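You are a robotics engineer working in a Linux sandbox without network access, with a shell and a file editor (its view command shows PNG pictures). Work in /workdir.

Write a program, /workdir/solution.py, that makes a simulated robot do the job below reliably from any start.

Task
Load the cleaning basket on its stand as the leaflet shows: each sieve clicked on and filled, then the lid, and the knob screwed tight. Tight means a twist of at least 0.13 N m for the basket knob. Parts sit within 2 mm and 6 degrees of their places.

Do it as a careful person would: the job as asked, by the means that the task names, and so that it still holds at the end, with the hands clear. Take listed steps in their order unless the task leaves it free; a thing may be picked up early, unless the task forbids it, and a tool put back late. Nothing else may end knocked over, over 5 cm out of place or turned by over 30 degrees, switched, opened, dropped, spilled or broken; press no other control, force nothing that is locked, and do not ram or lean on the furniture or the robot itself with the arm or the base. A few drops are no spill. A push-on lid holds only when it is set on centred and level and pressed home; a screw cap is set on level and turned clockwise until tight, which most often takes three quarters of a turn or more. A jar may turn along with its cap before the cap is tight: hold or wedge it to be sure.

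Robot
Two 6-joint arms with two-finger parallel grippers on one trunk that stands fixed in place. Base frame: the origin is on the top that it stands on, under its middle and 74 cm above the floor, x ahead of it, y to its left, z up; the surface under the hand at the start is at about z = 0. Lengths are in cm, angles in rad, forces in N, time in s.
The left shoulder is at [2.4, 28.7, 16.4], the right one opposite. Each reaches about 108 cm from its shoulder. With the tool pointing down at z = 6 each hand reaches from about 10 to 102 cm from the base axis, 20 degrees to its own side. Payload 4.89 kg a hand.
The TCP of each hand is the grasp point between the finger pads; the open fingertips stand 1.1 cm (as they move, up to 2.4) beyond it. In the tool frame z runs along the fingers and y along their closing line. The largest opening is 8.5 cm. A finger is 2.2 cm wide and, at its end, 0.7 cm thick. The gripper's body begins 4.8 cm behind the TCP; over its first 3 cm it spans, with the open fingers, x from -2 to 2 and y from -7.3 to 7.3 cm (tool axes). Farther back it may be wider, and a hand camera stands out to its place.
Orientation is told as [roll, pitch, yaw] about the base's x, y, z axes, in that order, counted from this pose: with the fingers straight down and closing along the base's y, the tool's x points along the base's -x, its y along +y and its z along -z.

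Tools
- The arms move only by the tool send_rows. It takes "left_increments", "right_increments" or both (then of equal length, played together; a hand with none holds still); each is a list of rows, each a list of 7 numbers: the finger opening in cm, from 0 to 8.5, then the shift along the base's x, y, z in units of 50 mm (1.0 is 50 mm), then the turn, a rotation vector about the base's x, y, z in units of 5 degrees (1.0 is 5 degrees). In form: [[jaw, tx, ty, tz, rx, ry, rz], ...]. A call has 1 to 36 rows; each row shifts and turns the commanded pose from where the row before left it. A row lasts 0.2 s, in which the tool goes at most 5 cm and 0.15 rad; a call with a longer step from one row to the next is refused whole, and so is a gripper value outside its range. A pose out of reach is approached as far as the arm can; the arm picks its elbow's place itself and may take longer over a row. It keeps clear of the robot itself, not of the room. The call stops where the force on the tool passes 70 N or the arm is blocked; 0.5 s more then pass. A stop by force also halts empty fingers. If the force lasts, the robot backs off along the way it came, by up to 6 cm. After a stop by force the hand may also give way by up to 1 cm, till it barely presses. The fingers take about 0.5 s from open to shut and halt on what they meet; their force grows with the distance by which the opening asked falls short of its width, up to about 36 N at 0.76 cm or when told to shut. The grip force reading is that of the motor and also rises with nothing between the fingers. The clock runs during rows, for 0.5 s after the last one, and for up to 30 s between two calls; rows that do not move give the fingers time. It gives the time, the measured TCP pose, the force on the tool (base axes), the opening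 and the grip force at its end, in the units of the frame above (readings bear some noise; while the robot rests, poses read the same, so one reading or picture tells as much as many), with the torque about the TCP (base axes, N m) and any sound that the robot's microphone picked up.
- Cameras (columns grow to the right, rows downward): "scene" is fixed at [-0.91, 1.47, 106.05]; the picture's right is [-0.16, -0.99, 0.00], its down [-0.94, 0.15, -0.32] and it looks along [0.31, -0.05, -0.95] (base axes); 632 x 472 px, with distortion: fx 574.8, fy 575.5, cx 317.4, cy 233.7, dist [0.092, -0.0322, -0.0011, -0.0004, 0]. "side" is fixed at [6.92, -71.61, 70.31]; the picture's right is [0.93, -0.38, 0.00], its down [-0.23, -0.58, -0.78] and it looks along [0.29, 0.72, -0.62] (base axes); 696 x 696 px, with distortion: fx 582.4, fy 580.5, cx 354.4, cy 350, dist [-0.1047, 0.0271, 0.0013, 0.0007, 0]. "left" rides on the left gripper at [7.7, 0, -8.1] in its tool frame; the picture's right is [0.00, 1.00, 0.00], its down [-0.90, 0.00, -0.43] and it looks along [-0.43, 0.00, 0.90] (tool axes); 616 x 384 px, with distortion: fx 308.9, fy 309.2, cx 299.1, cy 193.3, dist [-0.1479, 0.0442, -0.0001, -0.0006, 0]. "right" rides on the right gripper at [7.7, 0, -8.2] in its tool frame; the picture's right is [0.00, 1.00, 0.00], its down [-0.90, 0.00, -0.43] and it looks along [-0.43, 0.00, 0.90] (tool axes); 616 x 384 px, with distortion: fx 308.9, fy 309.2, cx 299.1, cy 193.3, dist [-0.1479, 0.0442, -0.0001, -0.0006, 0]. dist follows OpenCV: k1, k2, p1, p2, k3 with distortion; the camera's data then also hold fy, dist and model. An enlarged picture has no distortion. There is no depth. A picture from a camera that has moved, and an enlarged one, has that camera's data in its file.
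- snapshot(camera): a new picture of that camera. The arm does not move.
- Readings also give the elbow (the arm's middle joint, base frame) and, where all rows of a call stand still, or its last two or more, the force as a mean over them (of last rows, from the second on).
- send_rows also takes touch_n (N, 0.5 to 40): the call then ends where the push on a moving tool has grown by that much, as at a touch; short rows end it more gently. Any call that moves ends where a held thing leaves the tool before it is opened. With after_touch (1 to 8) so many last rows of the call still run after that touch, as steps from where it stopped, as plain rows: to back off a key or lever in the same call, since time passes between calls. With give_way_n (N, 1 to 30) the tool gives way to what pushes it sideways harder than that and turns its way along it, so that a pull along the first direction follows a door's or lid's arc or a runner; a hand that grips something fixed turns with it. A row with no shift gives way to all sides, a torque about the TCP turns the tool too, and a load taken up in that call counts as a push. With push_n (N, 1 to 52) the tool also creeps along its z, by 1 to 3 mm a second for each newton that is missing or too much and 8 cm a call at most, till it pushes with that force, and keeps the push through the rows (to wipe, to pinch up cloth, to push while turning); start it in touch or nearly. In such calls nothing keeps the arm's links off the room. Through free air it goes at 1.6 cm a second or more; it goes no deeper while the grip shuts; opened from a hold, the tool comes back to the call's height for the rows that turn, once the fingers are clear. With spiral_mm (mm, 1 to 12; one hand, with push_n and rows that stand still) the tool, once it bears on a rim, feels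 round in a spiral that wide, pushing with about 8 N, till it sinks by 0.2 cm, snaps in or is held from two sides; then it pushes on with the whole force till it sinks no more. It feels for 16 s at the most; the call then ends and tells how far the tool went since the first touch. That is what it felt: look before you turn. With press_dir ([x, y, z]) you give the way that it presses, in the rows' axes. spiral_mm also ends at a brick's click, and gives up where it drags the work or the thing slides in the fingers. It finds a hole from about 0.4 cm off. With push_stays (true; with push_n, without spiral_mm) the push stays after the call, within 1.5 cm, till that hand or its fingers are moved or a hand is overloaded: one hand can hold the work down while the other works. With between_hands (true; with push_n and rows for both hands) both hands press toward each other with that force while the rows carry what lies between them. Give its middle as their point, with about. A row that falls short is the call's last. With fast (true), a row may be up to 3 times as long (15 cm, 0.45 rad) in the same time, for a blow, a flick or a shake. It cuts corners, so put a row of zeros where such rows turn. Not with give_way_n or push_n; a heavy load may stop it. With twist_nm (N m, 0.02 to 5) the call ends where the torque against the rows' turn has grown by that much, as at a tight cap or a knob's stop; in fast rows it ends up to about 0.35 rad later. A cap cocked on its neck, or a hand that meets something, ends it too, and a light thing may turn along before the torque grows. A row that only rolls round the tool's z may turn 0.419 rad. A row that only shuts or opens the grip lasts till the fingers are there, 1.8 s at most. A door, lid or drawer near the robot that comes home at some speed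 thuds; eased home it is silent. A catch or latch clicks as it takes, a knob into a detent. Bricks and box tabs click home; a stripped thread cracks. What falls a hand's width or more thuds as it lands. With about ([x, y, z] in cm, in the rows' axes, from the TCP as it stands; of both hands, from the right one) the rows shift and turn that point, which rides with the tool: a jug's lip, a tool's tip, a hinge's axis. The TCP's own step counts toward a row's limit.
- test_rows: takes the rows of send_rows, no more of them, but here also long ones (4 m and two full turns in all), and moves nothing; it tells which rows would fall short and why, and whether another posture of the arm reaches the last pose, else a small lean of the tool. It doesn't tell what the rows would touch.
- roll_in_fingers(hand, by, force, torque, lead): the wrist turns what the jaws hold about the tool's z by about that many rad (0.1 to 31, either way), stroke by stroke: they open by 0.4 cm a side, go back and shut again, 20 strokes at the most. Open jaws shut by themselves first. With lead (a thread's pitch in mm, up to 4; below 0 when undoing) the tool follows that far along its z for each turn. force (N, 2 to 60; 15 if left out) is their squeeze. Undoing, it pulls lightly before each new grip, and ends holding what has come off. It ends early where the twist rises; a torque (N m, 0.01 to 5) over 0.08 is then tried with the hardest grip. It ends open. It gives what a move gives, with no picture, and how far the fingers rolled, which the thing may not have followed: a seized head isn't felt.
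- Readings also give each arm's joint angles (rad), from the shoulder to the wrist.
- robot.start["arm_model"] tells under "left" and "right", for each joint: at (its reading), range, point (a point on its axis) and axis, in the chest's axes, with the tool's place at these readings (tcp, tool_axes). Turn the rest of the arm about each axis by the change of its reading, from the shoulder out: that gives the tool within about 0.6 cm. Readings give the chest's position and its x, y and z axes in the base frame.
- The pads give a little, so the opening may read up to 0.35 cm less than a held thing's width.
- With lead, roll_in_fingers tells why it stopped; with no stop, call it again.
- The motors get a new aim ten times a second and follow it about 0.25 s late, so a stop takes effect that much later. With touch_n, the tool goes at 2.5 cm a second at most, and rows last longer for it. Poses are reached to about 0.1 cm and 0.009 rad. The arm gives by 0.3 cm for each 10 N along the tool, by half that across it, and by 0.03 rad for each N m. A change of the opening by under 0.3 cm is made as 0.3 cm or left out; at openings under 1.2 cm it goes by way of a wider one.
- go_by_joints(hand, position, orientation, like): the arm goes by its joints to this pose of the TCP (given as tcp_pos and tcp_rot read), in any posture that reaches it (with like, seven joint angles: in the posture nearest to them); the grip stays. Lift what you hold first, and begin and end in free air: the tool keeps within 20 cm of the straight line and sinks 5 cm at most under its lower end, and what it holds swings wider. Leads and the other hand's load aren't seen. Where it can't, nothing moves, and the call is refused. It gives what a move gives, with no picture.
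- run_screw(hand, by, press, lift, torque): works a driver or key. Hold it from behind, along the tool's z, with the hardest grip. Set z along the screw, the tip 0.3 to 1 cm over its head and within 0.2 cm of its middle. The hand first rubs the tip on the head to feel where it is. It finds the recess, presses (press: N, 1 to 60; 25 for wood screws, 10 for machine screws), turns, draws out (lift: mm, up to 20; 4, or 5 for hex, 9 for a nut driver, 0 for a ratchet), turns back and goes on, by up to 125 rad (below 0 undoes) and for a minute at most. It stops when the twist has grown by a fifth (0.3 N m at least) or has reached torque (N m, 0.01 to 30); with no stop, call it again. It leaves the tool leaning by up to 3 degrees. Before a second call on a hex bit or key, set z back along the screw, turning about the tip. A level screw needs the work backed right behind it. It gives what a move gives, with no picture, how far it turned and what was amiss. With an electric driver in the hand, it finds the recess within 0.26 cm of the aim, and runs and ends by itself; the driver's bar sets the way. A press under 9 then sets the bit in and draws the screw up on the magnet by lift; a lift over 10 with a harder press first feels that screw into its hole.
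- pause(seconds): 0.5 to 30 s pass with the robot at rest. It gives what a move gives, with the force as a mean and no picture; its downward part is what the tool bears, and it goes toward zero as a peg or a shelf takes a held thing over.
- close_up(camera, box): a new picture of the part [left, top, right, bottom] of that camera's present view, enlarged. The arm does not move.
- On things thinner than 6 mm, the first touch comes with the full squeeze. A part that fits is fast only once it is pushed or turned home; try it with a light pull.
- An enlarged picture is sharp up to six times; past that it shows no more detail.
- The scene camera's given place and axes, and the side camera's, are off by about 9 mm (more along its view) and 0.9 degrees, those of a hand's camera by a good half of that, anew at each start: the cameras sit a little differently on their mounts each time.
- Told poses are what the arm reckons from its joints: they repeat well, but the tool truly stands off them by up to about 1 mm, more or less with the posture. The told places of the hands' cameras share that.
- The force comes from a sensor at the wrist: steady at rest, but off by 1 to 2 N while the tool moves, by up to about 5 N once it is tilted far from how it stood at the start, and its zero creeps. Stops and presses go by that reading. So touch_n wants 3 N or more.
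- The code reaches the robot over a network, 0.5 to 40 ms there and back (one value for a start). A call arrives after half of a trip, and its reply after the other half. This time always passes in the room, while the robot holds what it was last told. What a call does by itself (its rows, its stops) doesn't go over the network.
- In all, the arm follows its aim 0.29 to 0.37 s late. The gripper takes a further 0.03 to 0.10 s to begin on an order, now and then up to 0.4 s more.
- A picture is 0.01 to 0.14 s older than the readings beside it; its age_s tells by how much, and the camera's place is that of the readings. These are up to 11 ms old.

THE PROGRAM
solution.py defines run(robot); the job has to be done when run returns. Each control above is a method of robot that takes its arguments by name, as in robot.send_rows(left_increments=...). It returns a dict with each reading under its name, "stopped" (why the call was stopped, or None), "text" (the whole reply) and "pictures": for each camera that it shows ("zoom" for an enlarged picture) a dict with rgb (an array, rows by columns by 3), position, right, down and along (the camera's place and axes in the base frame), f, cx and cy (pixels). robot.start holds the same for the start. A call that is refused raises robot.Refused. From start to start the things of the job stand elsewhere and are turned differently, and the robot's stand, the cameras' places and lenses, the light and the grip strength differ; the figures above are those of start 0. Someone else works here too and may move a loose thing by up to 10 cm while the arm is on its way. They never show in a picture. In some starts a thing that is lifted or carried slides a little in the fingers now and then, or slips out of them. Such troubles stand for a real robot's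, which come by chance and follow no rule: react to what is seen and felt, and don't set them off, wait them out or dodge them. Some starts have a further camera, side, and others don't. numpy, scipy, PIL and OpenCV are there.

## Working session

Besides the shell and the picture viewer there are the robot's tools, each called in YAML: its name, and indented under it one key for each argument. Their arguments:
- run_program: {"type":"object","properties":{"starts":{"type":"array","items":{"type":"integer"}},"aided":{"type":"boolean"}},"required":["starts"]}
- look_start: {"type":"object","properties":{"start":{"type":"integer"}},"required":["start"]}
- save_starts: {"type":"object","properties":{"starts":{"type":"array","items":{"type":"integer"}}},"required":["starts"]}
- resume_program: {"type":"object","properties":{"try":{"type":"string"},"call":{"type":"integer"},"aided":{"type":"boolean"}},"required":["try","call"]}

Start 0 reads:
t: 0.0
left_tcp_pos: [54.1, 15.03, 34.27]
left_tcp_rot: [0.0, 0.002, 0.0]
left_contact_force: [0.0, 0.0, 0.0]
left_wrist_torque: [0.0, 0.0, 0.0]
left_grip_width: 8.52
left_grip_force: 0.0
left_joint angles: [0.265, 0.101, 0.0, 1.475, 1.576, 1.569, 0.265]
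left_elbow: [10.01, 40.19, 58.69]
right_tcp_pos: [51.3, -38.18, 27.11]
right_tcp_rot: [-0.004, -0.002, 0.0]
right_contact_force: [0.0, 0.0, 0.0]
right_wrist_torque: [0.0, 0.0, 0.0]
right_grip_width: 8.52
right_grip_force: 0.0
right_joint angles: [-0.213, -0.12, 0.0, 1.878, 1.759, 1.573, -0.213]
right_elbow: [1.19, -40.19, 58.59]
chest position: [-0.01, -0.0, 16.38]
chest axes: [[1.0, -0.0002, 0.0], [0.0002, 1.0, 0.0], [0.0, 0.0, 1.0]]
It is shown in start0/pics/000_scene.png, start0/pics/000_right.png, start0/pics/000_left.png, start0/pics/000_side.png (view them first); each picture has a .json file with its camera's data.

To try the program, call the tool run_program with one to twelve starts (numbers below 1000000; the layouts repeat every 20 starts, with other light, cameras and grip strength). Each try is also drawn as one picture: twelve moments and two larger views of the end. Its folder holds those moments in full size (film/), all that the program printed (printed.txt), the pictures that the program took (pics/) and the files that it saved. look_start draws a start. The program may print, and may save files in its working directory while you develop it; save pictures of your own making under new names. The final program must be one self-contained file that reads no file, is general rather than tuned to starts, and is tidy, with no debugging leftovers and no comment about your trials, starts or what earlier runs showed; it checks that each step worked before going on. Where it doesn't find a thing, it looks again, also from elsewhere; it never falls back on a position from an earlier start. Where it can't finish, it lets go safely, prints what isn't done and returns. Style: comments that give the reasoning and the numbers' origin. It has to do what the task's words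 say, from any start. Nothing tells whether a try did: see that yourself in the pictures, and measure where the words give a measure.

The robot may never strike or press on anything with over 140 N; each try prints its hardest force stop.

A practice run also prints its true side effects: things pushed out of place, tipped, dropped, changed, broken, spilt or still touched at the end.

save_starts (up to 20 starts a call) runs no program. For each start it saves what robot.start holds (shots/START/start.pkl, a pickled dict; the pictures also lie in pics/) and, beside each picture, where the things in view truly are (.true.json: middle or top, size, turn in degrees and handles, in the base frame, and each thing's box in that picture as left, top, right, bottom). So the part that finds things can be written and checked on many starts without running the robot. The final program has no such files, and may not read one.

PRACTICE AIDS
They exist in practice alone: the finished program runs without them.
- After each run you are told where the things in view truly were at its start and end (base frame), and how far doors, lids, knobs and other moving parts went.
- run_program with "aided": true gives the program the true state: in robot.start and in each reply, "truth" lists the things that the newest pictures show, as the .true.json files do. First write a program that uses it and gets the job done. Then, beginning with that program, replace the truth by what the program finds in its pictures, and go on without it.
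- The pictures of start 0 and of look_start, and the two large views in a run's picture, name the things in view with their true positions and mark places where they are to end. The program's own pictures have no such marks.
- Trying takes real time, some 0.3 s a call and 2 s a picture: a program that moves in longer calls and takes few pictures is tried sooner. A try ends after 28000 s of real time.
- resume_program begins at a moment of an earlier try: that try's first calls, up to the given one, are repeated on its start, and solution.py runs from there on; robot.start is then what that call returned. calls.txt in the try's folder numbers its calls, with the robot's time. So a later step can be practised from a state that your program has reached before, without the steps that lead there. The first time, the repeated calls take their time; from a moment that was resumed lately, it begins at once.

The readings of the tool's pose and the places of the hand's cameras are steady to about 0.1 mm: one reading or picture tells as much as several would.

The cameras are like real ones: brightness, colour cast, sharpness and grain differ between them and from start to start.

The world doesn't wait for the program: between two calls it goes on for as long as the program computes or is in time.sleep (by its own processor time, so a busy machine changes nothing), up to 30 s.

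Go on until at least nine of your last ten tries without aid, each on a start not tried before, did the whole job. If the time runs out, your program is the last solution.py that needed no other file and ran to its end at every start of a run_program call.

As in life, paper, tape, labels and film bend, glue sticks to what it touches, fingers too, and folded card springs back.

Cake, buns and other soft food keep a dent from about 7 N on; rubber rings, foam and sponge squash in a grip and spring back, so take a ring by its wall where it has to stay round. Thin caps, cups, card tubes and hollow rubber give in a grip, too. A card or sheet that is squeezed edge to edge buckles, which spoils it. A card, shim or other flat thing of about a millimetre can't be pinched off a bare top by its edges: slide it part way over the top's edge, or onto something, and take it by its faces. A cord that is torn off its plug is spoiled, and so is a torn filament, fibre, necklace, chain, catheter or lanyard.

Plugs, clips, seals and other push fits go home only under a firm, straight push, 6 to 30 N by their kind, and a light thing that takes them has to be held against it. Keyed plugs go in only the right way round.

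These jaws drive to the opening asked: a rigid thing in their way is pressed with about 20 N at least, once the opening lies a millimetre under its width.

```bash
cd /workdir; ls -laR . | head -50; for f in start0/pics/*.json; do echo $f; cat $f; echo; done; nproc; free -g; python3 -c "import cv2, scipy, numpy; print(cv2.__version__, scipy.__version__, numpy.__version__)"; python3 --version
```

```text
.:
total 16
drwxr-xr-x  4 agent agent 4096 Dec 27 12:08 .
drwxr-xr-x 22 root  root  4096 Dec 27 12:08 ..
drwxr-xr-x  2 agent agent 4096 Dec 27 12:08 pics
drwxr-xr-x  3 agent agent 4096 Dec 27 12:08 start0

./pics:
total 8
drwxr-xr-x 2 agent agent 4096 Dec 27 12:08 .
drwxr-xr-x 4 agent agent 4096 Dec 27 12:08 ..

./start0:
total 12
drwxr-xr-x 3 agent agent 4096 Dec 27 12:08 .
drwxr-xr-x 4 agent agent 4096 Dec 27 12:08 ..
drwxr-xr-x 2 agent agent 4096 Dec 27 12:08 pics

./start0/pics:
total 1848
drwxr-xr-x 2 agent agent   4096 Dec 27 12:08 .
drwxr-xr-x 3 agent agent   4096 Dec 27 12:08 ..
-rw-r--r-- 1 agent agent    273 Jan  1  1970 000_left.json
-rw-r--r-- 1 agent agent 364117 Jan  1  1970 000_left.png
-rw-r--r-- 1 agent agent    275 Jan  1  1970 000_right.json
-rw-r--r-- 1 agent agent 335928 Jan  1  1970 000_right.png
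-rw-r--r-- 1 agent agent    275 Jan  1  1970 000_scene.json
-rw-r--r-- 1 agent agent 493499 Jan  1  1970 000_scene.png
-rw-r--r-- 1 agent agent    273 Jan  1  1970 000_side.json
-rw-r--r-- 1 agent agent 665783 Jan  1  1970 000_side.png
start0/pics/000_left.json
{"position": [46.42, 15.09, 42.43], "right": [0.001, 1.0, -0.0001], "down": [0.9021, -0.0009, 0.4316], "along": [0.4316, -0.0005, -0.9021], "f": 308.9, "cx": 299.1, "cy": 193.3, "fy": 309.2, "dist": [-0.1479, 0.0442, -0.0001, -0.0006, 0], "model": "radial", "age_s": 0.054}
start0/pics/000_right.json
{"position": [43.43, -38.19, 35.28], "right": [0.0013, 1.0, -0.0023], "down": [0.9012, -0.0002, 0.4335], "along": [0.4335, -0.0026, -0.9012], "f": 308.9, "cx": 299.1, "cy": 193.3, "fy": 309.2, "dist": [-0.1479, 0.0442, -0.0001, -0.0006, 0], "model": "radial", "age_s": 0.034}
start0/pics/000_scene.json
{"position": [-0.91, 1.47, 106.05], "right": [-0.1565, -0.9877, 0.0], "down": [-0.9372, 0.1485, -0.3155], "along": [0.3117, -0.0494, -0.9489], "f": 574.8, "cx": 317.4, "cy": 233.7, "fy": 575.5, "dist": [0.092, -0.0322, -0.0011, -0.0004, 0], "model": "radial", "age_s": 0.032}
start0/pics/000_side.json
{"position": [6.92, -71.61, 70.31], "right": [0.9269, -0.3752, 0.0], "down": [-0.2339, -0.5778, -0.7819], "along": [0.2934, 0.7248, -0.6234], "f": 582.4, "cx": 354.4, "cy": 350.0, "fy": 580.5, "dist": [-0.1047, 0.0271, 0.0013, 0.0007, 0], "model": "radial", "age_s": 0.038}
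2
               total        used        free      shared  buff/cache   available
Mem:               3           0           3           0           0           3
Swap:              0           0           0
4.12.0 1.16.1 2.3.5
Python 3.13.15
```

View /workdir/start0/pics/000_scene.png

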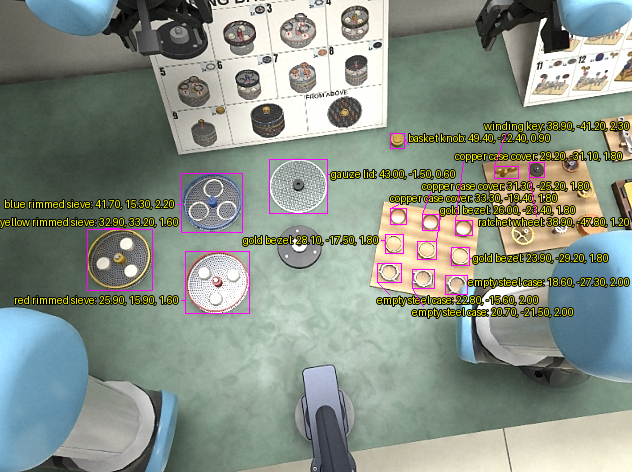

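View /workdir/start0/pics/000_side.png

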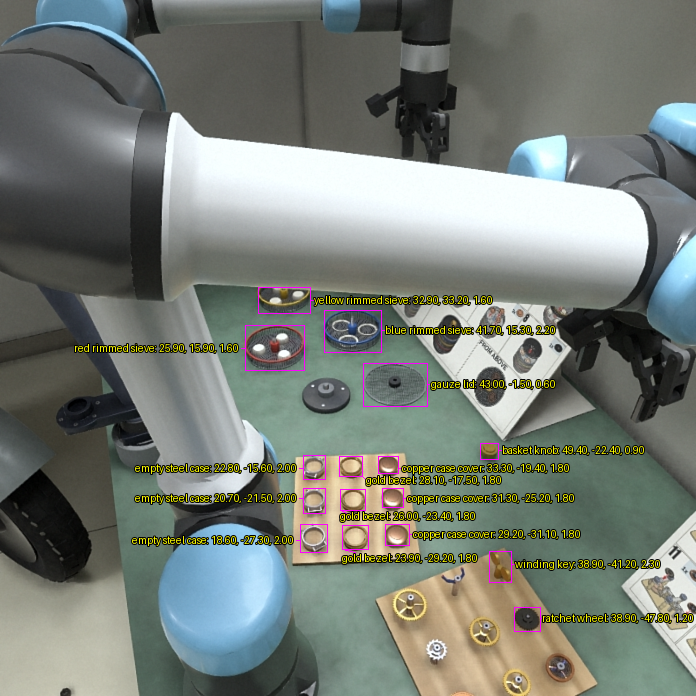

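View /workdir/start0/pics/000_left.png

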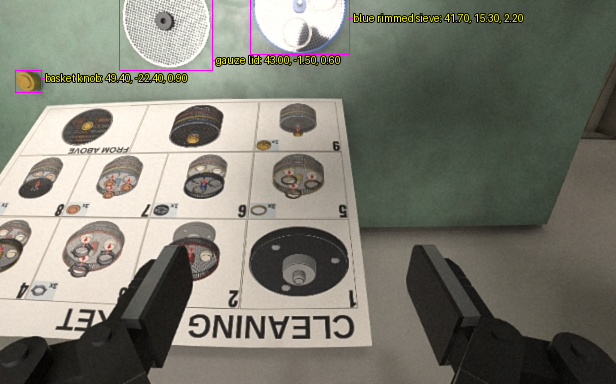

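View /workdir/start0/pics/000_right.png

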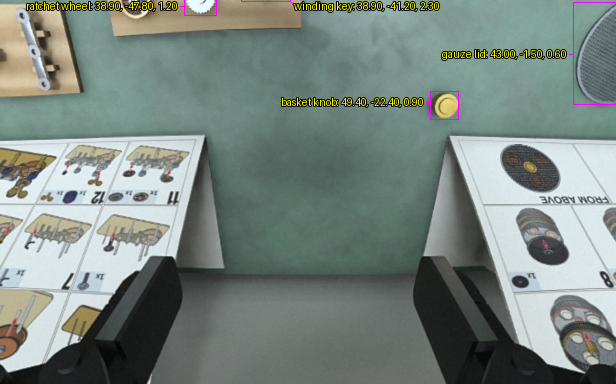

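save_starts:
  starts: [0,1,2,3,4,5,6,7,8,9,10,11,12,13,14,15,16,17,18,19]

```text
shots/0: start.pkl, pics/000_scene.true.json, pics/000_right.true.json, pics/000_left.true.json, pics/000_side.true.json
shots/1: start.pkl, pics/000_scene.true.json, pics/000_right.true.json, pics/000_left.true.json, pics/000_side.true.json
shots/2: start.pkl, pics/000_scene.true.json, pics/000_right.true.json, pics/000_left.true.json, pics/000_side.true.json
shots/3: start.pkl, pics/000_scene.true.json, pics/000_right.true.json, pics/000_left.true.json, pics/000_side.true.json
shots/4: start.pkl, pics/000_scene.true.json, pics/000_right.true.json, pics/000_left.true.json, pics/000_side.true.json
shots/5: start.pkl, pics/000_scene.true.json, pics/000_right.true.json, pics/000_left.true.json, pics/000_side.true.json
shots/6: start.pkl, pics/000_scene.true.json, pics/000_right.true.json, pics/000_left.true.json, pics/000_side.true.json
shots/7: start.pkl, pics/000_scene.true.json, pics/000_right.true.json, pics/000_left.true.json, pics/000_side.true.json
shots/8: start.pkl, pics/000_scene.true.json, pics/000_right.true.json, pics/000_left.true.json, pics/000_side.true.json
shots/9: start.pkl, pics/000_scene.true.json, pics/000_right.true.json, pics/000_left.true.json, pics/000_side.true.json
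shots/10: start.pkl, pics/000_scene.true.json, pics/000_right.true.json, pics/000_left.true.json, pics/000_side.true.json
shots/11: start.pkl, pics/000_scene.true.json, pics/000_right.true.json, pics/000_left.true.json, pics/000_side.true.json
shots/12: start.pkl, pics/000_scene.true.json, pics/000_right.true.json, pics/000_left.true.json, pics/000_side.true.json
shots/13: start.pkl, pics/000_scene.true.json, pics/000_right.true.json, pics/000_left.true.json, pics/000_side.true.json
shots/14: start.pkl, pics/000_scene.true.json, pics/000_right.true.json, pics/000_left.true.json, pics/000_side.true.json
shots/15: start.pkl, pics/000_scene.true.json, pics/000_right.true.json, pics/000_left.true.json, pics/000_side.true.json
shots/16: start.pkl, pics/000_scene.true.json, pics/000_right.true.json, pics/000_left.true.json, pics/000_side.true.json
shots/17: start.pkl, pics/000_scene.true.json, pics/000_right.true.json, pics/000_left.true.json, pics/000_side.true.json
shots/18: start.pkl, pics/000_scene.true.json, pics/000_right.true.json, pics/000_left.true.json, pics/000_side.true.json
shots/19: start.pkl, pics/000_scene.true.json, pics/000_right.true.json, pics/000_left.true.json, pics/000_side.true.json
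```

```bash
cd /workdir; ls -R shots/0 shots/1; cat shots/0/pics/000_scene.true.json; echo; python3 -c "
import pickle
d=pickle.load(open('shots/0/start.pkl','rb'))
for k,v in d.items():
    if k=='pictures':
        for c,p in v.items(): print(c,{a:(b if a!='rgb' else b.shape) for a,b in p.items()})
    else: print(k,':',v)
"
```

```text
shots/0:
pics
start.pkl

shots/0/pics:
000_left.json
000_left.png
000_left.true.json
000_right.json
000_right.png
000_right.true.json
000_scene.json
000_scene.png
000_scene.true.json
000_side.json
000_side.png
000_side.true.json

shots/1:
pics
start.pkl

shots/1/pics:
000_left.json
000_left.png
000_left.true.json
000_right.json
000_right.png
000_right.true.json
000_scene.json
000_scene.png
000_scene.true.json
000_side.json
000_side.png
000_side.true.json
{"time_s": 0.0, "things": [{"name": "empty steel case", "centre": [22.8, -15.6, 2.0], "size": [3.9, 3.1, 0.8], "yaw": -130.0, "tilt": 0, "foot_top_z": [1.6, 2.4], "box": [377, 263, 401, 282]}, {"name": "empty steel case", "centre": [20.7, -21.5, 2.0], "size": [3.9, 3.1, 0.8], "yaw": -105.0, "tilt": 0, "foot_top_z": [1.6, 2.4], "box": [412, 269, 434, 288]}, {"name": "empty steel case", "centre": [18.6, -27.3, 2.0], "size": [3.9, 3.1, 0.8], "yaw": -80.0, "tilt": 0, "foot_top_z": [1.6, 2.4], "box": [445, 275, 467, 294]}, {"name": "gold bezel", "centre": [28.1, -17.5, 1.8], "size": [3.5, 3.4, 0.5], "yaw": -130.0, "tilt": 0, "foot_top_z": [1.6, 2.1], "box": [385, 234, 403, 253]}, {"name": "gold bezel", "centre": [26.0, -23.4, 1.8], "size": [3.5, 3.4, 0.5], "yaw": -105.0, "tilt": 0, "foot_top_z": [1.6, 2.1], "box": [417, 241, 436, 259]}, {"name": "gold bezel", "centre": [23.9, -29.2, 1.8], "size": [3.5, 3.4, 0.5], "yaw": -80.0, "tilt": 0, "foot_top_z": [1.6, 2.1], "box": [451, 247, 469, 265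]}, {"name": "copper case cover", "centre": [33.3, -19.4, 1.8], "size": [3.1, 3.1, 0.5], "yaw": -130.0, "tilt": 0, "foot_top_z": [1.6, 2.1], "box": [390, 208, 406, 224]}, {"name": "copper case cover", "centre": [31.3, -25.2, 1.8], "size": [3.1, 3.1, 0.5], "yaw": -105.0, "tilt": 0, "foot_top_z": [1.6, 2.1], "box": [422, 214, 439, 230]}, {"name": "copper case cover", "centre": [29.2, -31.1, 1.8], "size": [3.1, 3.1, 0.5], "yaw": -80.0, "tilt": 0, "foot_top_z": [1.6, 2.1], "box": [455, 220, 472, 235]}, {"name": "gauze lid", "centre": [43.0, -1.5, 0.6], "size": [11.3, 11.3, 1.1], "yaw": -111.0, "tilt": 0, "foot_top_z": [0.0, 1.1], "box": [269, 159, 327, 213]}, {"name": "red rimmed sieve", "centre": [25.9, 15.9, 1.6], "size": [11.3, 11.3, 3.1], "yaw": 77.0, "tilt": 0, "foot_top_z": [0.0, 3.1], "box": [185, 251, 249, 313]}, {"name": "yellow rimmed sieve", "centre": [32.9, 33.2, 1.6], "size": [11.3, 11.3, 3.1], "yaw": 126.0, "tilt": 0, "foot_top_z": [0.0, 3.1], "box": [87, 229, 152, 290]}, {"name": "blue rimmed sieve", "centre": [41.7, 15.3, 2.2], "size": [11.3, 11.3, 4.4], "yaw": -97.0, "tilt": 0, "foot_top_z": [0.0, 4.4], "box": [181, 173, 242, 232]}, {"name": "basket knob", "centre": [49.4, -22.4, 0.9], "size": [2.7, 2.7, 1.7], "yaw": 55.0, "tilt": 0, "foot_top_z": [0.0, 1.7], "box": [390, 133, 404, 148]}, {"name": "winding key", "centre": [38.9, -41.2, 2.3], "size": [4.4, 1.0, 3.1], "yaw": -90.0, "tilt": 0, "foot_top_z": [0.8, 3.9], "box": [494, 166, 518, 178]}, {"name": "ratchet wheel", "centre": [38.9, -47.8, 1.2], "size": [2.9, 2.9, 0.8], "yaw": -90.0, "tilt": 0, "foot_top_z": [0.8, 1.6], "box": [529, 162, 544, 177]}]}
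stopped : None
text : t: 0.0
left_tcp_pos: [54.1, 15.03, 34.27]
left_tcp_rot: [0.0, 0.002, 0.0]
left_contact_force: [0.0, 0.0, 0.0]
left_wrist_torque: [0.0, 0.0, 0.0]
left_grip_width: 8.52
left_grip_force: 0.0
left_joint angles: [0.265, 0.101, 0.0, 1.475, 1.576, 1.569, 0.265]
left_elbow: [10.01, 40.19, 58.69]
right_tcp_pos: [51.3, -38.18, 27.11]
right_tcp_rot: [-0.004, -0.002, 0.0]
right_contact_force: [0.0, 0.0, 0.0]
right_wrist_torque: [0.0, 0.0, 0.0]
right_grip_width: 8.52
right_grip_force: 0.0
right_joint angles: [-0.213, -0.12, 0.0, 1.878, 1.759, 1.573, -0.213]
right_elbow: [1.19, -40.19, 58.59]
chest position: [-0.01, -0.0, 16.38]
chest axes: [[1.0, -0.0002, 0.0], [0.0002, 1.0, 0.0], [0.0, 0.0, 1.0]]
t : 0.0
left_tcp_pos : [54.1, 15.03, 34.27]
left_tcp_rot : [0.0, 0.002, 0.0]
left_contact_force : [0.0, 0.0, 0.0]
left_wrist_torque : [0.0, 0.0, 0.0]
left_grip_width : 8.52
left_grip_force : 0.0
left_joint angles : [0.265, 0.101, 0.0, 1.475, 1.576, 1.569, 0.265]
left_elbow : [10.01, 40.19, 58.69]
right_tcp_pos : [51.3, -38.18, 27.11]
right_tcp_rot : [-0.004, -0.002, 0.0]
right_contact_force : [0.0, 0.0, 0.0]
right_wrist_torque : [0.0, 0.0, 0.0]
right_grip_width : 8.52
right_grip_force : 0.0
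right_joint angles : [-0.213, -0.12, 0.0, 1.878, 1.759, 1.573, -0.213]
right_elbow : [1.19, -40.19, 58.59]
chest position : [-0.01, -0.0, 16.38]
chest axes : [[1.0, -0.0002, 0.0], [0.0002, 1.0, 0.0], [0.0, 0.0, 1.0]]
scene {'position': array([ -0.91,   1.47, 106.05]), 'right': array([-0.1565, -0.9877,  0.    ]), 'down': array([-0.9372,  0.1485, -0.3155]), 'along': array([ 0.3117, -0.0494, -0.9489]), 'f': 574.8, 'cx': 317.4, 'cy': 233.7, 'fy': 575.5, 'dist': array([ 0.092 , -0.0322, -0.0011, -0.0004,  0.    ]), 'model': 'radial', 'age_s': 0.032, 'rgb': (472, 632, 3)}
right {'position': array([ 43.43, -38.19,  35.28]), 'right': array([ 0.0013,  1.    , -0.0023]), 'down': array([ 9.012e-01, -2.000e-04,  4.335e-01]), 'along': array([ 0.4335, -0.0026, -0.9012]), 'f': 308.9, 'cx': 299.1, 'cy': 193.3, 'fy': 309.2, 'dist': array([-1.479e-01,  4.420e-02, -1.000e-04, -6.000e-04,  0.000e+00]), 'model': 'radial', 'age_s': 0.034, 'rgb': (384, 616, 3)}
left {'position': array([46.42, 15.09, 42.43]), 'right': array([ 1.e-03,  1.e+00, -1.e-04]), 'down': array([ 9.021e-01, -9.000e-04,  4.316e-01]), 'along': array([ 4.316e-01, -5.000e-04, -9.021e-01]), 'f': 308.9, 'cx': 299.1, 'cy': 193.3, 'fy': 309.2, 'dist': array([-1.479e-01,  4.420e-02, -1.000e-04, -6.000e-04,  0.000e+00]), 'model': 'radial', 'age_s': 0.054, 'rgb': (384, 616, 3)}
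side {'position': array([  6.92, -71.61,  70.31]), 'right': array([ 0.9269, -0.3752,  0.    ]), 'down': array([-0.2339, -0.5778, -0.7819]), 'along': array([ 0.2934,  0.7248, -0.6234]), 'f': 582.4, 'cx': 354.4, 'cy': 350.0, 'fy': 580.5, 'dist': array([-0.1047,  0.0271,  0.0013,  0.0007,  0.    ]), 'model': 'radial', 'age_s': 0.038, 'rgb': (696, 696, 3)}
arm_model : {'left': {'at': [0.26546, 0.10105, 0.0, 1.47568, 1.57586, 1.56992, 0.26546], 'range': [[-2.96706, 2.96706], [-1.65806, 1.95477], [0.0, 0.0], [0.03491, 2.86234], [-1.15192, 4.76475], [-2.96706, 2.96706], [-3.05433, 3.05433]], 'point': [[6.0, 42.0, 0.0], [2.38, 28.68, 0.0], [2.38, 28.68, 0.0], [9.95, 40.2, 42.29], [47.78, 29.92, 42.06], [44.45, 17.66, 42.06], [54.09, 15.03, 32.05]], 'axis': [[0.0, 0.0, -1.0], [0.2624, 0.965, 0.0], [0.0, 0.0, 0.0], [0.2624, 0.965, 0.0], [-0.2624, -0.965, 0.0], [0.965, -0.2624, -0.0007], [0.0009, 0.0007, 1.0]], 'slides': [False, False, False, False, False, False, False], 'tcp': [54.07, 15.02, 17.85], 'tool_axes': [[-1.0, 0.0, 0.0009], [0.0, 1.0, -0.0007], [-0.0009, -0.0007, -1.0]]}, 'right': {'at': [-0.21345, -0.12025, 0.0, 1.87815, 1.75999, 1.57324, -0.21328], 'range': [[-2.96706, 2.96706], [-1.65806, 1.95477], [0.0, 0.0], [0.03491, 2.86234], [-1.15192, 4.76475], [-2.96706, 2.96706], [-3.05433, 3.05433]], 'point': [[6.0, -42.0, 0.0], [8.92, -28.51, 0.0], [8.92, -28.51, 0.0], [1.17, -40.24, 42.2], [38.81, -48.39, 34.9], [41.5, -35.98, 34.9], [51.28, -38.13, 24.92]], 'axis': [[0.0, 0.0, 1.0], [0.2118, 0.9773, 0.0], [0.0, 0.0, 0.0], [0.2118, 0.9773, 0.0], [-0.2118, -0.9773, 0.0], [-0.9773, 0.2118, -0.002], [0.0014, -0.0027, -1.0]], 'slides': [False, False, False, False, False, False, False], 'tcp': [51.31, -38.16, 10.72], 'tool_axes': [[-1.0, 0.0001, -0.0014], [0.0001, 1.0, -0.0027],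 [0.0014, -0.0027, -1.0]]}}
```

```bash
cd /workdir; mkdir -p v; cat > mont.py <<'E'
import sys, cv2, numpy as np
def mont(ims, cols, out, scale=1.0):
    ims=[cv2.resize(i,None,fx=scale,fy=scale,interpolation=cv2.INTER_AREA if scale<1 else cv2.INTER_CUBIC) if scale!=1 else i for i in ims]
    h=max(i.shape[0] for i in ims); w=max(i.shape[1] for i in ims)
    rows=(len(ims)+cols-1)//cols
    M=np.zeros((rows*h,cols*w,3),np.uint8)
    for k,i in enumerate(ims):
        if i.ndim==2: i=cv2.cvtColor(i,cv2.COLOR_GRAY2BGR)
        r,c=divmod(k,cols); M[r*h:r*h+i.shape[0],c*w:c*w+i.shape[1]]=i
    cv2.imwrite(out,M)
if __name__=='__main__':
    out=sys.argv[1]; cols=int(sys.argv[2]); sc=float(sys.argv[3])
    mont([cv2.imread(f) for f in sys.argv[4:]],cols,out,sc)
E
python3 mont.py v/a.png 3 1 shots/{1,2,3,4,5,6}/pics/000_scene.png
python3 mont.py v/b.png 3 1 shots/{7,8,9,10,11,12}/pics/000_scene.png
python3 - <<'E'
import json,pickle
for s in range(20):
    d=pickle.load(open(f'shots/{s}/start.pkl','rb'))
    t=json.load(open(f'shots/{s}/pics/000_scene.true.json'))['things']
    print(s,list(d['pictures']),d['left_tcp_pos'],d['right_tcp_pos'],d['pictures']['scene']['position'],d['pictures']['scene']['rgb'].shape,d['pictures']['left']['rgb'].shape)
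    from collections import Counter
    print('   ',dict(Counter(x['name'] for x in t)))
E
```

```text
0 ['scene', 'right', 'left', 'side'] [54.1, 15.03, 34.27] [51.3, -38.18, 27.11] [ -0.91   1.47 106.05] (472, 632, 3) (384, 616, 3)
    {'empty steel case': 3, 'gold bezel': 3, 'copper case cover': 3, 'gauze lid': 1, 'red rimmed sieve': 1, 'yellow rimmed sieve': 1, 'blue rimmed sieve': 1, 'basket knob': 1, 'winding key': 1, 'ratchet wheel': 1}
1 ['scene', 'right', 'left', 'side'] [54.12, 14.71, 34.57] [55.9, -29.12, 28.27] [ -1.67   2.85 100.77] (472, 632, 3) (384, 616, 3)
    {'empty steel case': 3, 'gold bezel': 3, 'copper case cover': 3, 'gauze lid': 1, 'red rimmed sieve': 1, 'yellow rimmed sieve': 1, 'blue rimmed sieve': 1, 'basket knob': 1, 'basket leaflet': 1, 'winding key': 1}
2 ['scene', 'right', 'left', 'side'] [53.72, 16.14, 35.47] [62.48, -35.28, 28.92] [  1.76  -2.9  104.39] (472, 632, 3) (384, 616, 3)
    {'empty steel case': 3, 'gold bezel': 3, 'copper case cover': 3, 'gauze lid': 1, 'red rimmed sieve': 1, 'yellow rimmed sieve': 1, 'blue rimmed sieve': 1, 'basket knob': 1, 'basket leaflet': 1, 'winding key': 1}
3 ['scene', 'right', 'left', 'side'] [56.01, 3.4, 25.31] [46.35, -43.37, 31.22] [ 21.18 -20.25 106.6 ] (472, 632, 3) (384, 616, 3)
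    {'empty steel case': 3, 'gold bezel': 3, 'copper case cover': 3, 'gauze lid': 1, 'red rimmed sieve': 1, 'yellow rimmed sieve': 1, 'blue rimmed sieve': 1, 'basket knob': 1, 'basket leaflet': 1, 'winding key': 1}
4 ['scene', 'right', 'left', 'side'] [60.8, 25.26, 25.87] [56.02, -25.25, 31.3] [ 12.61   4.22 100.94] (472, 632, 3) (384, 616, 3)
    {'empty steel case': 3, 'gold bezel': 3, 'copper case cover': 3, 'gauze lid': 1, 'red rimmed sieve': 1, 'yellow rimmed sieve': 1, 'blue rimmed sieve': 1, 'basket knob': 1, 'basket leaflet': 1, 'winding key': 1}
5 ['scene', 'right', 'left', 'side'] [53.82, 15.82, 28.06] [51.31, -22.68, 30.61] [ 4.83 -6.43 99.37] (472, 632, 3) (384, 616, 3)
    {'empty steel case': 3, 'gold bezel': 3, 'copper case cover': 3, 'gauze lid': 1, 'red rimmed sieve': 1, 'yellow rimmed sieve': 1, 'blue rimmed sieve': 1, 'basket knob': 1, 'basket leaflet': 1, 'winding key': 1}
6 ['scene', 'right', 'left', 'side'] [53.22, 17.75, 31.29] [48.65, -27.87, 32.59] [ 12.16   5.04 104.6 ] (472, 632, 3) (384, 616, 3)
    {'empty steel case': 3, 'gold bezel': 3, 'copper case cover': 3, 'gauze lid': 1, 'red rimmed sieve': 1, 'yellow rimmed sieve': 1, 'blue rimmed sieve': 1, 'basket knob': 1, 'basket leaflet': 1, 'winding key': 1}
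7 ['scene', 'right', 'left', 'side'] [51.82, 21.54, 35.14] [54.15, -34.56, 30.82] [  5.96  14.99 106.12] (472, 632, 3) (384, 616, 3)
    {'empty steel case': 3, 'gold bezel': 3, 'copper case cover': 3, 'gauze lid': 1, 'red rimmed sieve': 1, 'yellow rimmed sieve': 1, 'blue rimmed sieve': 1, 'basket knob': 1, 'winding key': 1, 'pallet anchor': 1}
8 ['scene', 'right', 'left', 'side'] [47.37, -3.59, 28.4] [51.64, -59.61, 25.09] [ 26.21 -29.95 112.63] (472, 632, 3) (384, 616, 3)
    {'empty steel case': 3, 'gold bezel': 3, 'copper case cover': 3, 'gauze lid': 1, 'red rimmed sieve': 1, 'yellow rimmed sieve': 1, 'blue rimmed sieve': 1, 'basket knob': 1, 'basket leaflet': 1, 'winding key': 1}
9 ['scene', 'right', 'left', 'side'] [56.08, 1.57, 24.68] [39.72, -47.73, 25.94] [ -5.24 -20.58 101.76] (472, 632, 3) (384, 616, 3)
    {'empty steel case': 3, 'gold bezel': 3, 'copper case cover': 3, 'gauze lid': 1, 'red rimmed sieve': 1, 'yellow rimmed sieve': 1, 'blue rimmed sieve': 1, 'basket knob': 1, 'basket leaflet': 1, 'winding key': 1}
10 ['scene', 'right', 'left', 'side'] [59.59, 19.08, 29.18] [45.92, -32.26, 25.06] [ 1.29 -6.96 99.18] (472, 632, 3) (384, 616, 3)
    {'empty steel case': 3, 'gold bezel': 3, 'copper case cover': 3, 'gauze lid': 1, 'red rimmed sieve': 1, 'yellow rimmed sieve': 1, 'blue rimmed sieve': 1, 'basket knob': 1, 'winding key': 1, 'basket leaflet': 1}
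11 ['scene', 'right', 'left', 'side'] [54.09, 14.85, 33.09] [61.04, -36.59, 30.11] [ -8.42   1.82 105.26] (472, 632, 3) (384, 616, 3)
    {'empty steel case': 3, 'gold bezel': 3, 'copper case cover': 3, 'gauze lid': 1, 'red rimmed sieve': 1, 'yellow rimmed sieve': 1, 'blue rimmed sieve': 1, 'basket knob': 1, 'basket leaflet': 1, 'winding key': 1}
12 ['scene', 'right', 'left', 'side'] [50.62, 24.18, 26.25] [63.63, -35.31, 32.71] [-12.87  -4.42 148.27] (472, 632, 3) (384, 616, 3)
    {'empty steel case': 3, 'gold bezel': 3, 'copper case cover': 3, 'gauze lid': 1, 'red rimmed sieve': 1, 'yellow rimmed sieve': 1, 'blue rimmed sieve': 1, 'basket knob': 1, 'basket leaflet': 1, 'winding key': 1}
13 ['scene', 'right', 'left', 'side'] [54.98, 11.27, 32.46] [45.94, -32.18, 34.22] [ -0.33 -13.63  99.97] (472, 632, 3) (384, 616, 3)
    {'empty steel case': 3, 'gold bezel': 3, 'copper case cover': 3, 'gauze lid': 1, 'red rimmed sieve': 1, 'yellow rimmed sieve': 1, 'blue rimmed sieve': 1, 'basket knob': 1, 'basket leaflet': 1, 'winding key': 1}
14 ['scene', 'right', 'left', 'side'] [54.73, 12.43, 33.64] [56.19, -34.6, 34.03] [  3.84   9.17 105.17] (472, 632, 3) (384, 616, 3)
    {'empty steel case': 3, 'gold bezel': 3, 'copper case cover': 3, 'gauze lid': 1, 'red rimmed sieve': 1, 'yellow rimmed sieve': 1, 'blue rimmed sieve': 1, 'basket knob': 1, 'basket leaflet': 1, 'winding key': 1}
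15 ['scene', 'right', 'left', 'side'] [47.32, -4.34, 25.77] [45.04, -46.97, 34.94] [  7.05  -7.73 108.84] (472, 632, 3) (384, 616, 3)
    {'empty steel case': 3, 'gold bezel': 3, 'copper case cover': 3, 'gauze lid': 1, 'red rimmed sieve': 1, 'yellow rimmed sieve': 1, 'blue rimmed sieve': 1, 'basket knob': 1, 'basket leaflet': 1, 'winding key': 1}
16 ['scene', 'right', 'left', 'side'] [56.03, 1.0, 33.47] [62.64, -50.14, 29.61] [ 15.95  -6.09 115.66] (472, 632, 3) (384, 616, 3)
    {'empty steel case': 3, 'gold bezel': 3, 'copper case cover': 3, 'gauze lid': 1, 'red rimmed sieve': 1, 'yellow rimmed sieve': 1, 'blue rimmed sieve': 1, 'basket knob': 1, 'basket leaflet': 1, 'movement leaflet': 1}
17 ['scene', 'right', 'left', 'side'] [54.14, 14.69, 28.33] [60.38, -32.49, 33.45] [  4.03   3.33 107.13] (472, 632, 3) (384, 616, 3)
    {'empty steel case': 3, 'gold bezel': 3, 'copper case cover': 3, 'gauze lid': 1, 'red rimmed sieve': 1, 'yellow rimmed sieve': 1, 'blue rimmed sieve': 1, 'basket knob': 1, 'basket leaflet': 1, 'winding key': 1}
18 ['scene', 'right', 'left', 'side'] [60.24, 22.15, 29.71] [64.88, -40.94, 28.06] [ -1.9   -9.57 110.06] (472, 632, 3) (384, 616, 3)
    {'empty steel case': 3, 'gold bezel': 3, 'copper case cover': 3, 'gauze lid': 1, 'red rimmed sieve': 1, 'yellow rimmed sieve': 1, 'blue rimmed sieve': 1, 'basket knob': 1, 'basket leaflet': 1, 'movement leaflet': 1}
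19 ['scene', 'right', 'left', 'side'] [53.03, 18.22, 33.86] [55.25, -41.02, 33.05] [  8.83  11.05 113.01] (472, 632, 3) (384, 616, 3)
    {'empty steel case': 3, 'gold bezel': 3, 'copper case cover': 3, 'gauze lid': 1, 'red rimmed sieve': 1, 'yellow rimmed sieve': 1, 'blue rimmed sieve': 1, 'basket knob': 1, 'basket leaflet': 1, 'winding key': 1}
```

View /workdir/v/a.png

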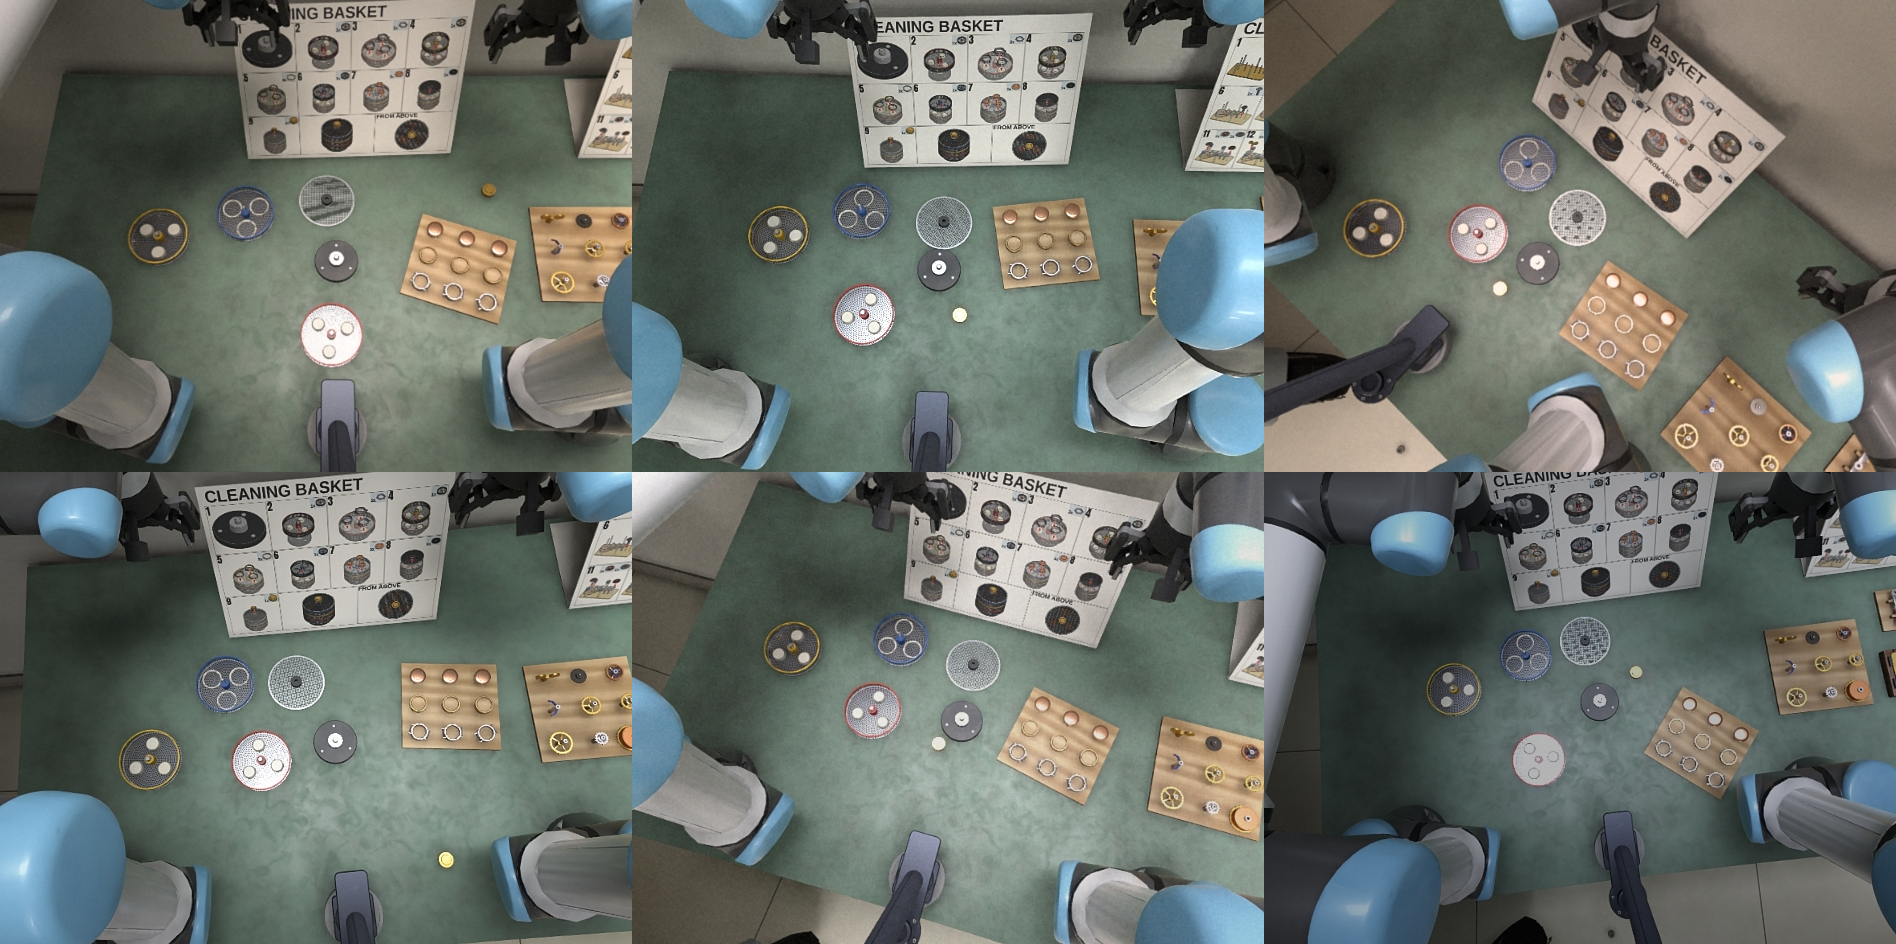

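```bash
cd /workdir; python3 mont.py v/c.png 4 0.75 shots/{0,13,14,15,16,17,18,19}/pics/000_scene.png
python3 - <<'E'
import json,pickle
for s in range(20):
    t=json.load(open(f'shots/{s}/pics/000_scene.true.json'))['things']
    o=[]
    seen=set()
    for x in t:
        n=x['name']
        if n in('red rimmed sieve','yellow rimmed sieve','blue rimmed sieve','gauze lid','basket knob','basket leaflet') or (n=='gold bezel'):
            o.append(f"{n[:3] if 'basket' not in n else n[7:10]}({x['centre'][0]:.0f},{x['centre'][1]:.0f},{x['yaw']:.0f})")
    print(s,' '.join(o))
t=json.load(open(f'shots/1/pics/000_scene.true.json'))['things']
print([x for x in t if 'leaf' in x['name']])
E
```

```text
0 gol(28,-18,-130) gol(26,-23,-105) gol(24,-29,-80) gau(43,-2,-111) red(26,16,77) yel(33,33,126) blu(42,15,-97) kno(49,-22,55)
1 gol(31,-18,-128) gol(30,-23,-103) gol(28,-29,-78) gau(44,2,-88) red(16,1,82) yel(35,34,92) blu(40,18,95) kno(45,-30,-159) lea(63,-2,-88)
2 gol(36,-14,-102) gol(37,-21,-77) gol(38,-27,-52) gau(40,-1,34) red(21,14,-109) yel(36,31,59) blu(42,16,-91) kno(22,-4,-96) lea(62,-4,-87)
3 gol(27,-19,-101) gol(28,-25,-76) gol(29,-31,-51) gau(38,-4,-90) red(22,8,-95) yel(9,23,178) blu(39,10,-171) kno(17,-3,-150) lea(58,-2,-90)
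4 gol(36,-17,-117) gol(36,-23,-92) gol(35,-29,-67) gau(43,6,-175) red(28,14,158) yel(30,35,-96) blu(44,20,90) kno(7,-18,53) lea(63,-2,-90)
5 gol(32,-13,-123) gol(31,-20,-98) gol(30,-26,-73) gau(43,1,-94) red(28,18,-94) yel(36,38,36) blu(44,17,-84) kno(25,3,-67) lea(63,-2,-91)
6 gol(23,-16,-149) gol(19,-20,-124) gol(15,-25,-99) gau(45,1,-95) red(20,14,-56) yel(37,31,53) blu(43,15,-92) kno(36,-9,171) lea(63,-5,-89)
7 gol(39,-13,-113) gol(39,-19,-88) gol(39,-25,-63) gau(44,-0,97) red(22,14,-71) yel(44,36,-47) blu(42,16,-90) kno(20,-4,16)
8 gol(31,-27,-117) gol(30,-34,-92) gol(30,-40,-67) gau(44,-8,-93) red(16,-2,-168) yel(43,24,176) blu(42,8,-82) kno(47,-29,168) lea(63,-9,-88)
9 gol(30,-27,-79) gol(34,-32,-54) gol(37,-38,-29) gau(38,-9,-133) red(19,8,-115) yel(18,26,159) blu(39,10,-88) kno(21,-5,12) lea(57,-13,-90)
10 gol(22,-18,-94) gol(24,-24,-69) gol(25,-30,-44) gau(39,1,-111) red(14,10,77) yel(19,28,137) blu(40,26,80) kno(19,-8,-109) lea(59,0,-89)
11 gol(24,-13,-149) gol(20,-18,-124) gol(16,-23,-99) gau(43,-8,-119) red(17,14,-71) yel(43,29,0) blu(42,15,-99) kno(20,3,147) lea(63,-6,-89)
12 gol(15,-8,-75) gol(18,-13,-50) gol(22,-18,-25) gau(43,2,-87) red(25,12,-177) yel(34,33,-147) blu(45,16,-90) kno(44,-26,102) lea(63,1,-92)
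13 gol(31,-20,-110) gol(31,-26,-85) gol(31,-32,-60) gau(16,7,-148) red(35,28,93) yel(12,26,-109) blu(37,11,-90) kno(7,-21,119) lea(56,-8,-94)
14 gol(27,-17,-130) gol(25,-23,-105) gol(23,-29,-80) gau(42,4,165) red(19,10,173) yel(23,24,-177) blu(40,21,-86) kno(39,-22,99) lea(63,-2,-91)
15 gol(21,-22,-92) gol(23,-28,-67) gol(25,-34,-42) gau(44,-9,59) red(16,-3,174) yel(27,24,-174) blu(40,9,-105) kno(27,-1,-66) lea(63,-8,-91)
16 gol(29,-19,-108) gol(30,-25,-83) gol(30,-31,-58) gau(38,-5,-94) red(19,10,-111) yel(18,28,-16) blu(39,11,-25) kno(12,-15,15) lea(58,-6,-89)
17 gol(28,-16,-104) gol(28,-22,-79) gol(29,-28,-54) gau(40,-1,-62) red(18,10,-116) yel(22,27,75) blu(42,16,-90) kno(49,-28,144) lea(61,1,-96)
18 gol(32,-16,-128) gol(30,-22,-103) gol(28,-28,-78) gau(44,-2,-19) red(19,9,172) yel(23,40,70) blu(41,21,-65) kno(44,-13,147) lea(63,0,-90)
19 gol(30,-17,-139) gol(27,-23,-114) gol(24,-28,-89) gau(43,1,-94) red(16,15,180) yel(25,39,-3) blu(43,18,-173) kno(46,-19,74) lea(64,1,-90)
[{'name': 'basket leaflet', 'centre': [63.0, -2.4, 13.3], 'size': [42.0, 19.3, 26.5], 'yaw': -88.0, 'tilt': 0, 'foot_top_z': [0.0, 26.5], 'box': [231, -3, 476, 159]}]
```

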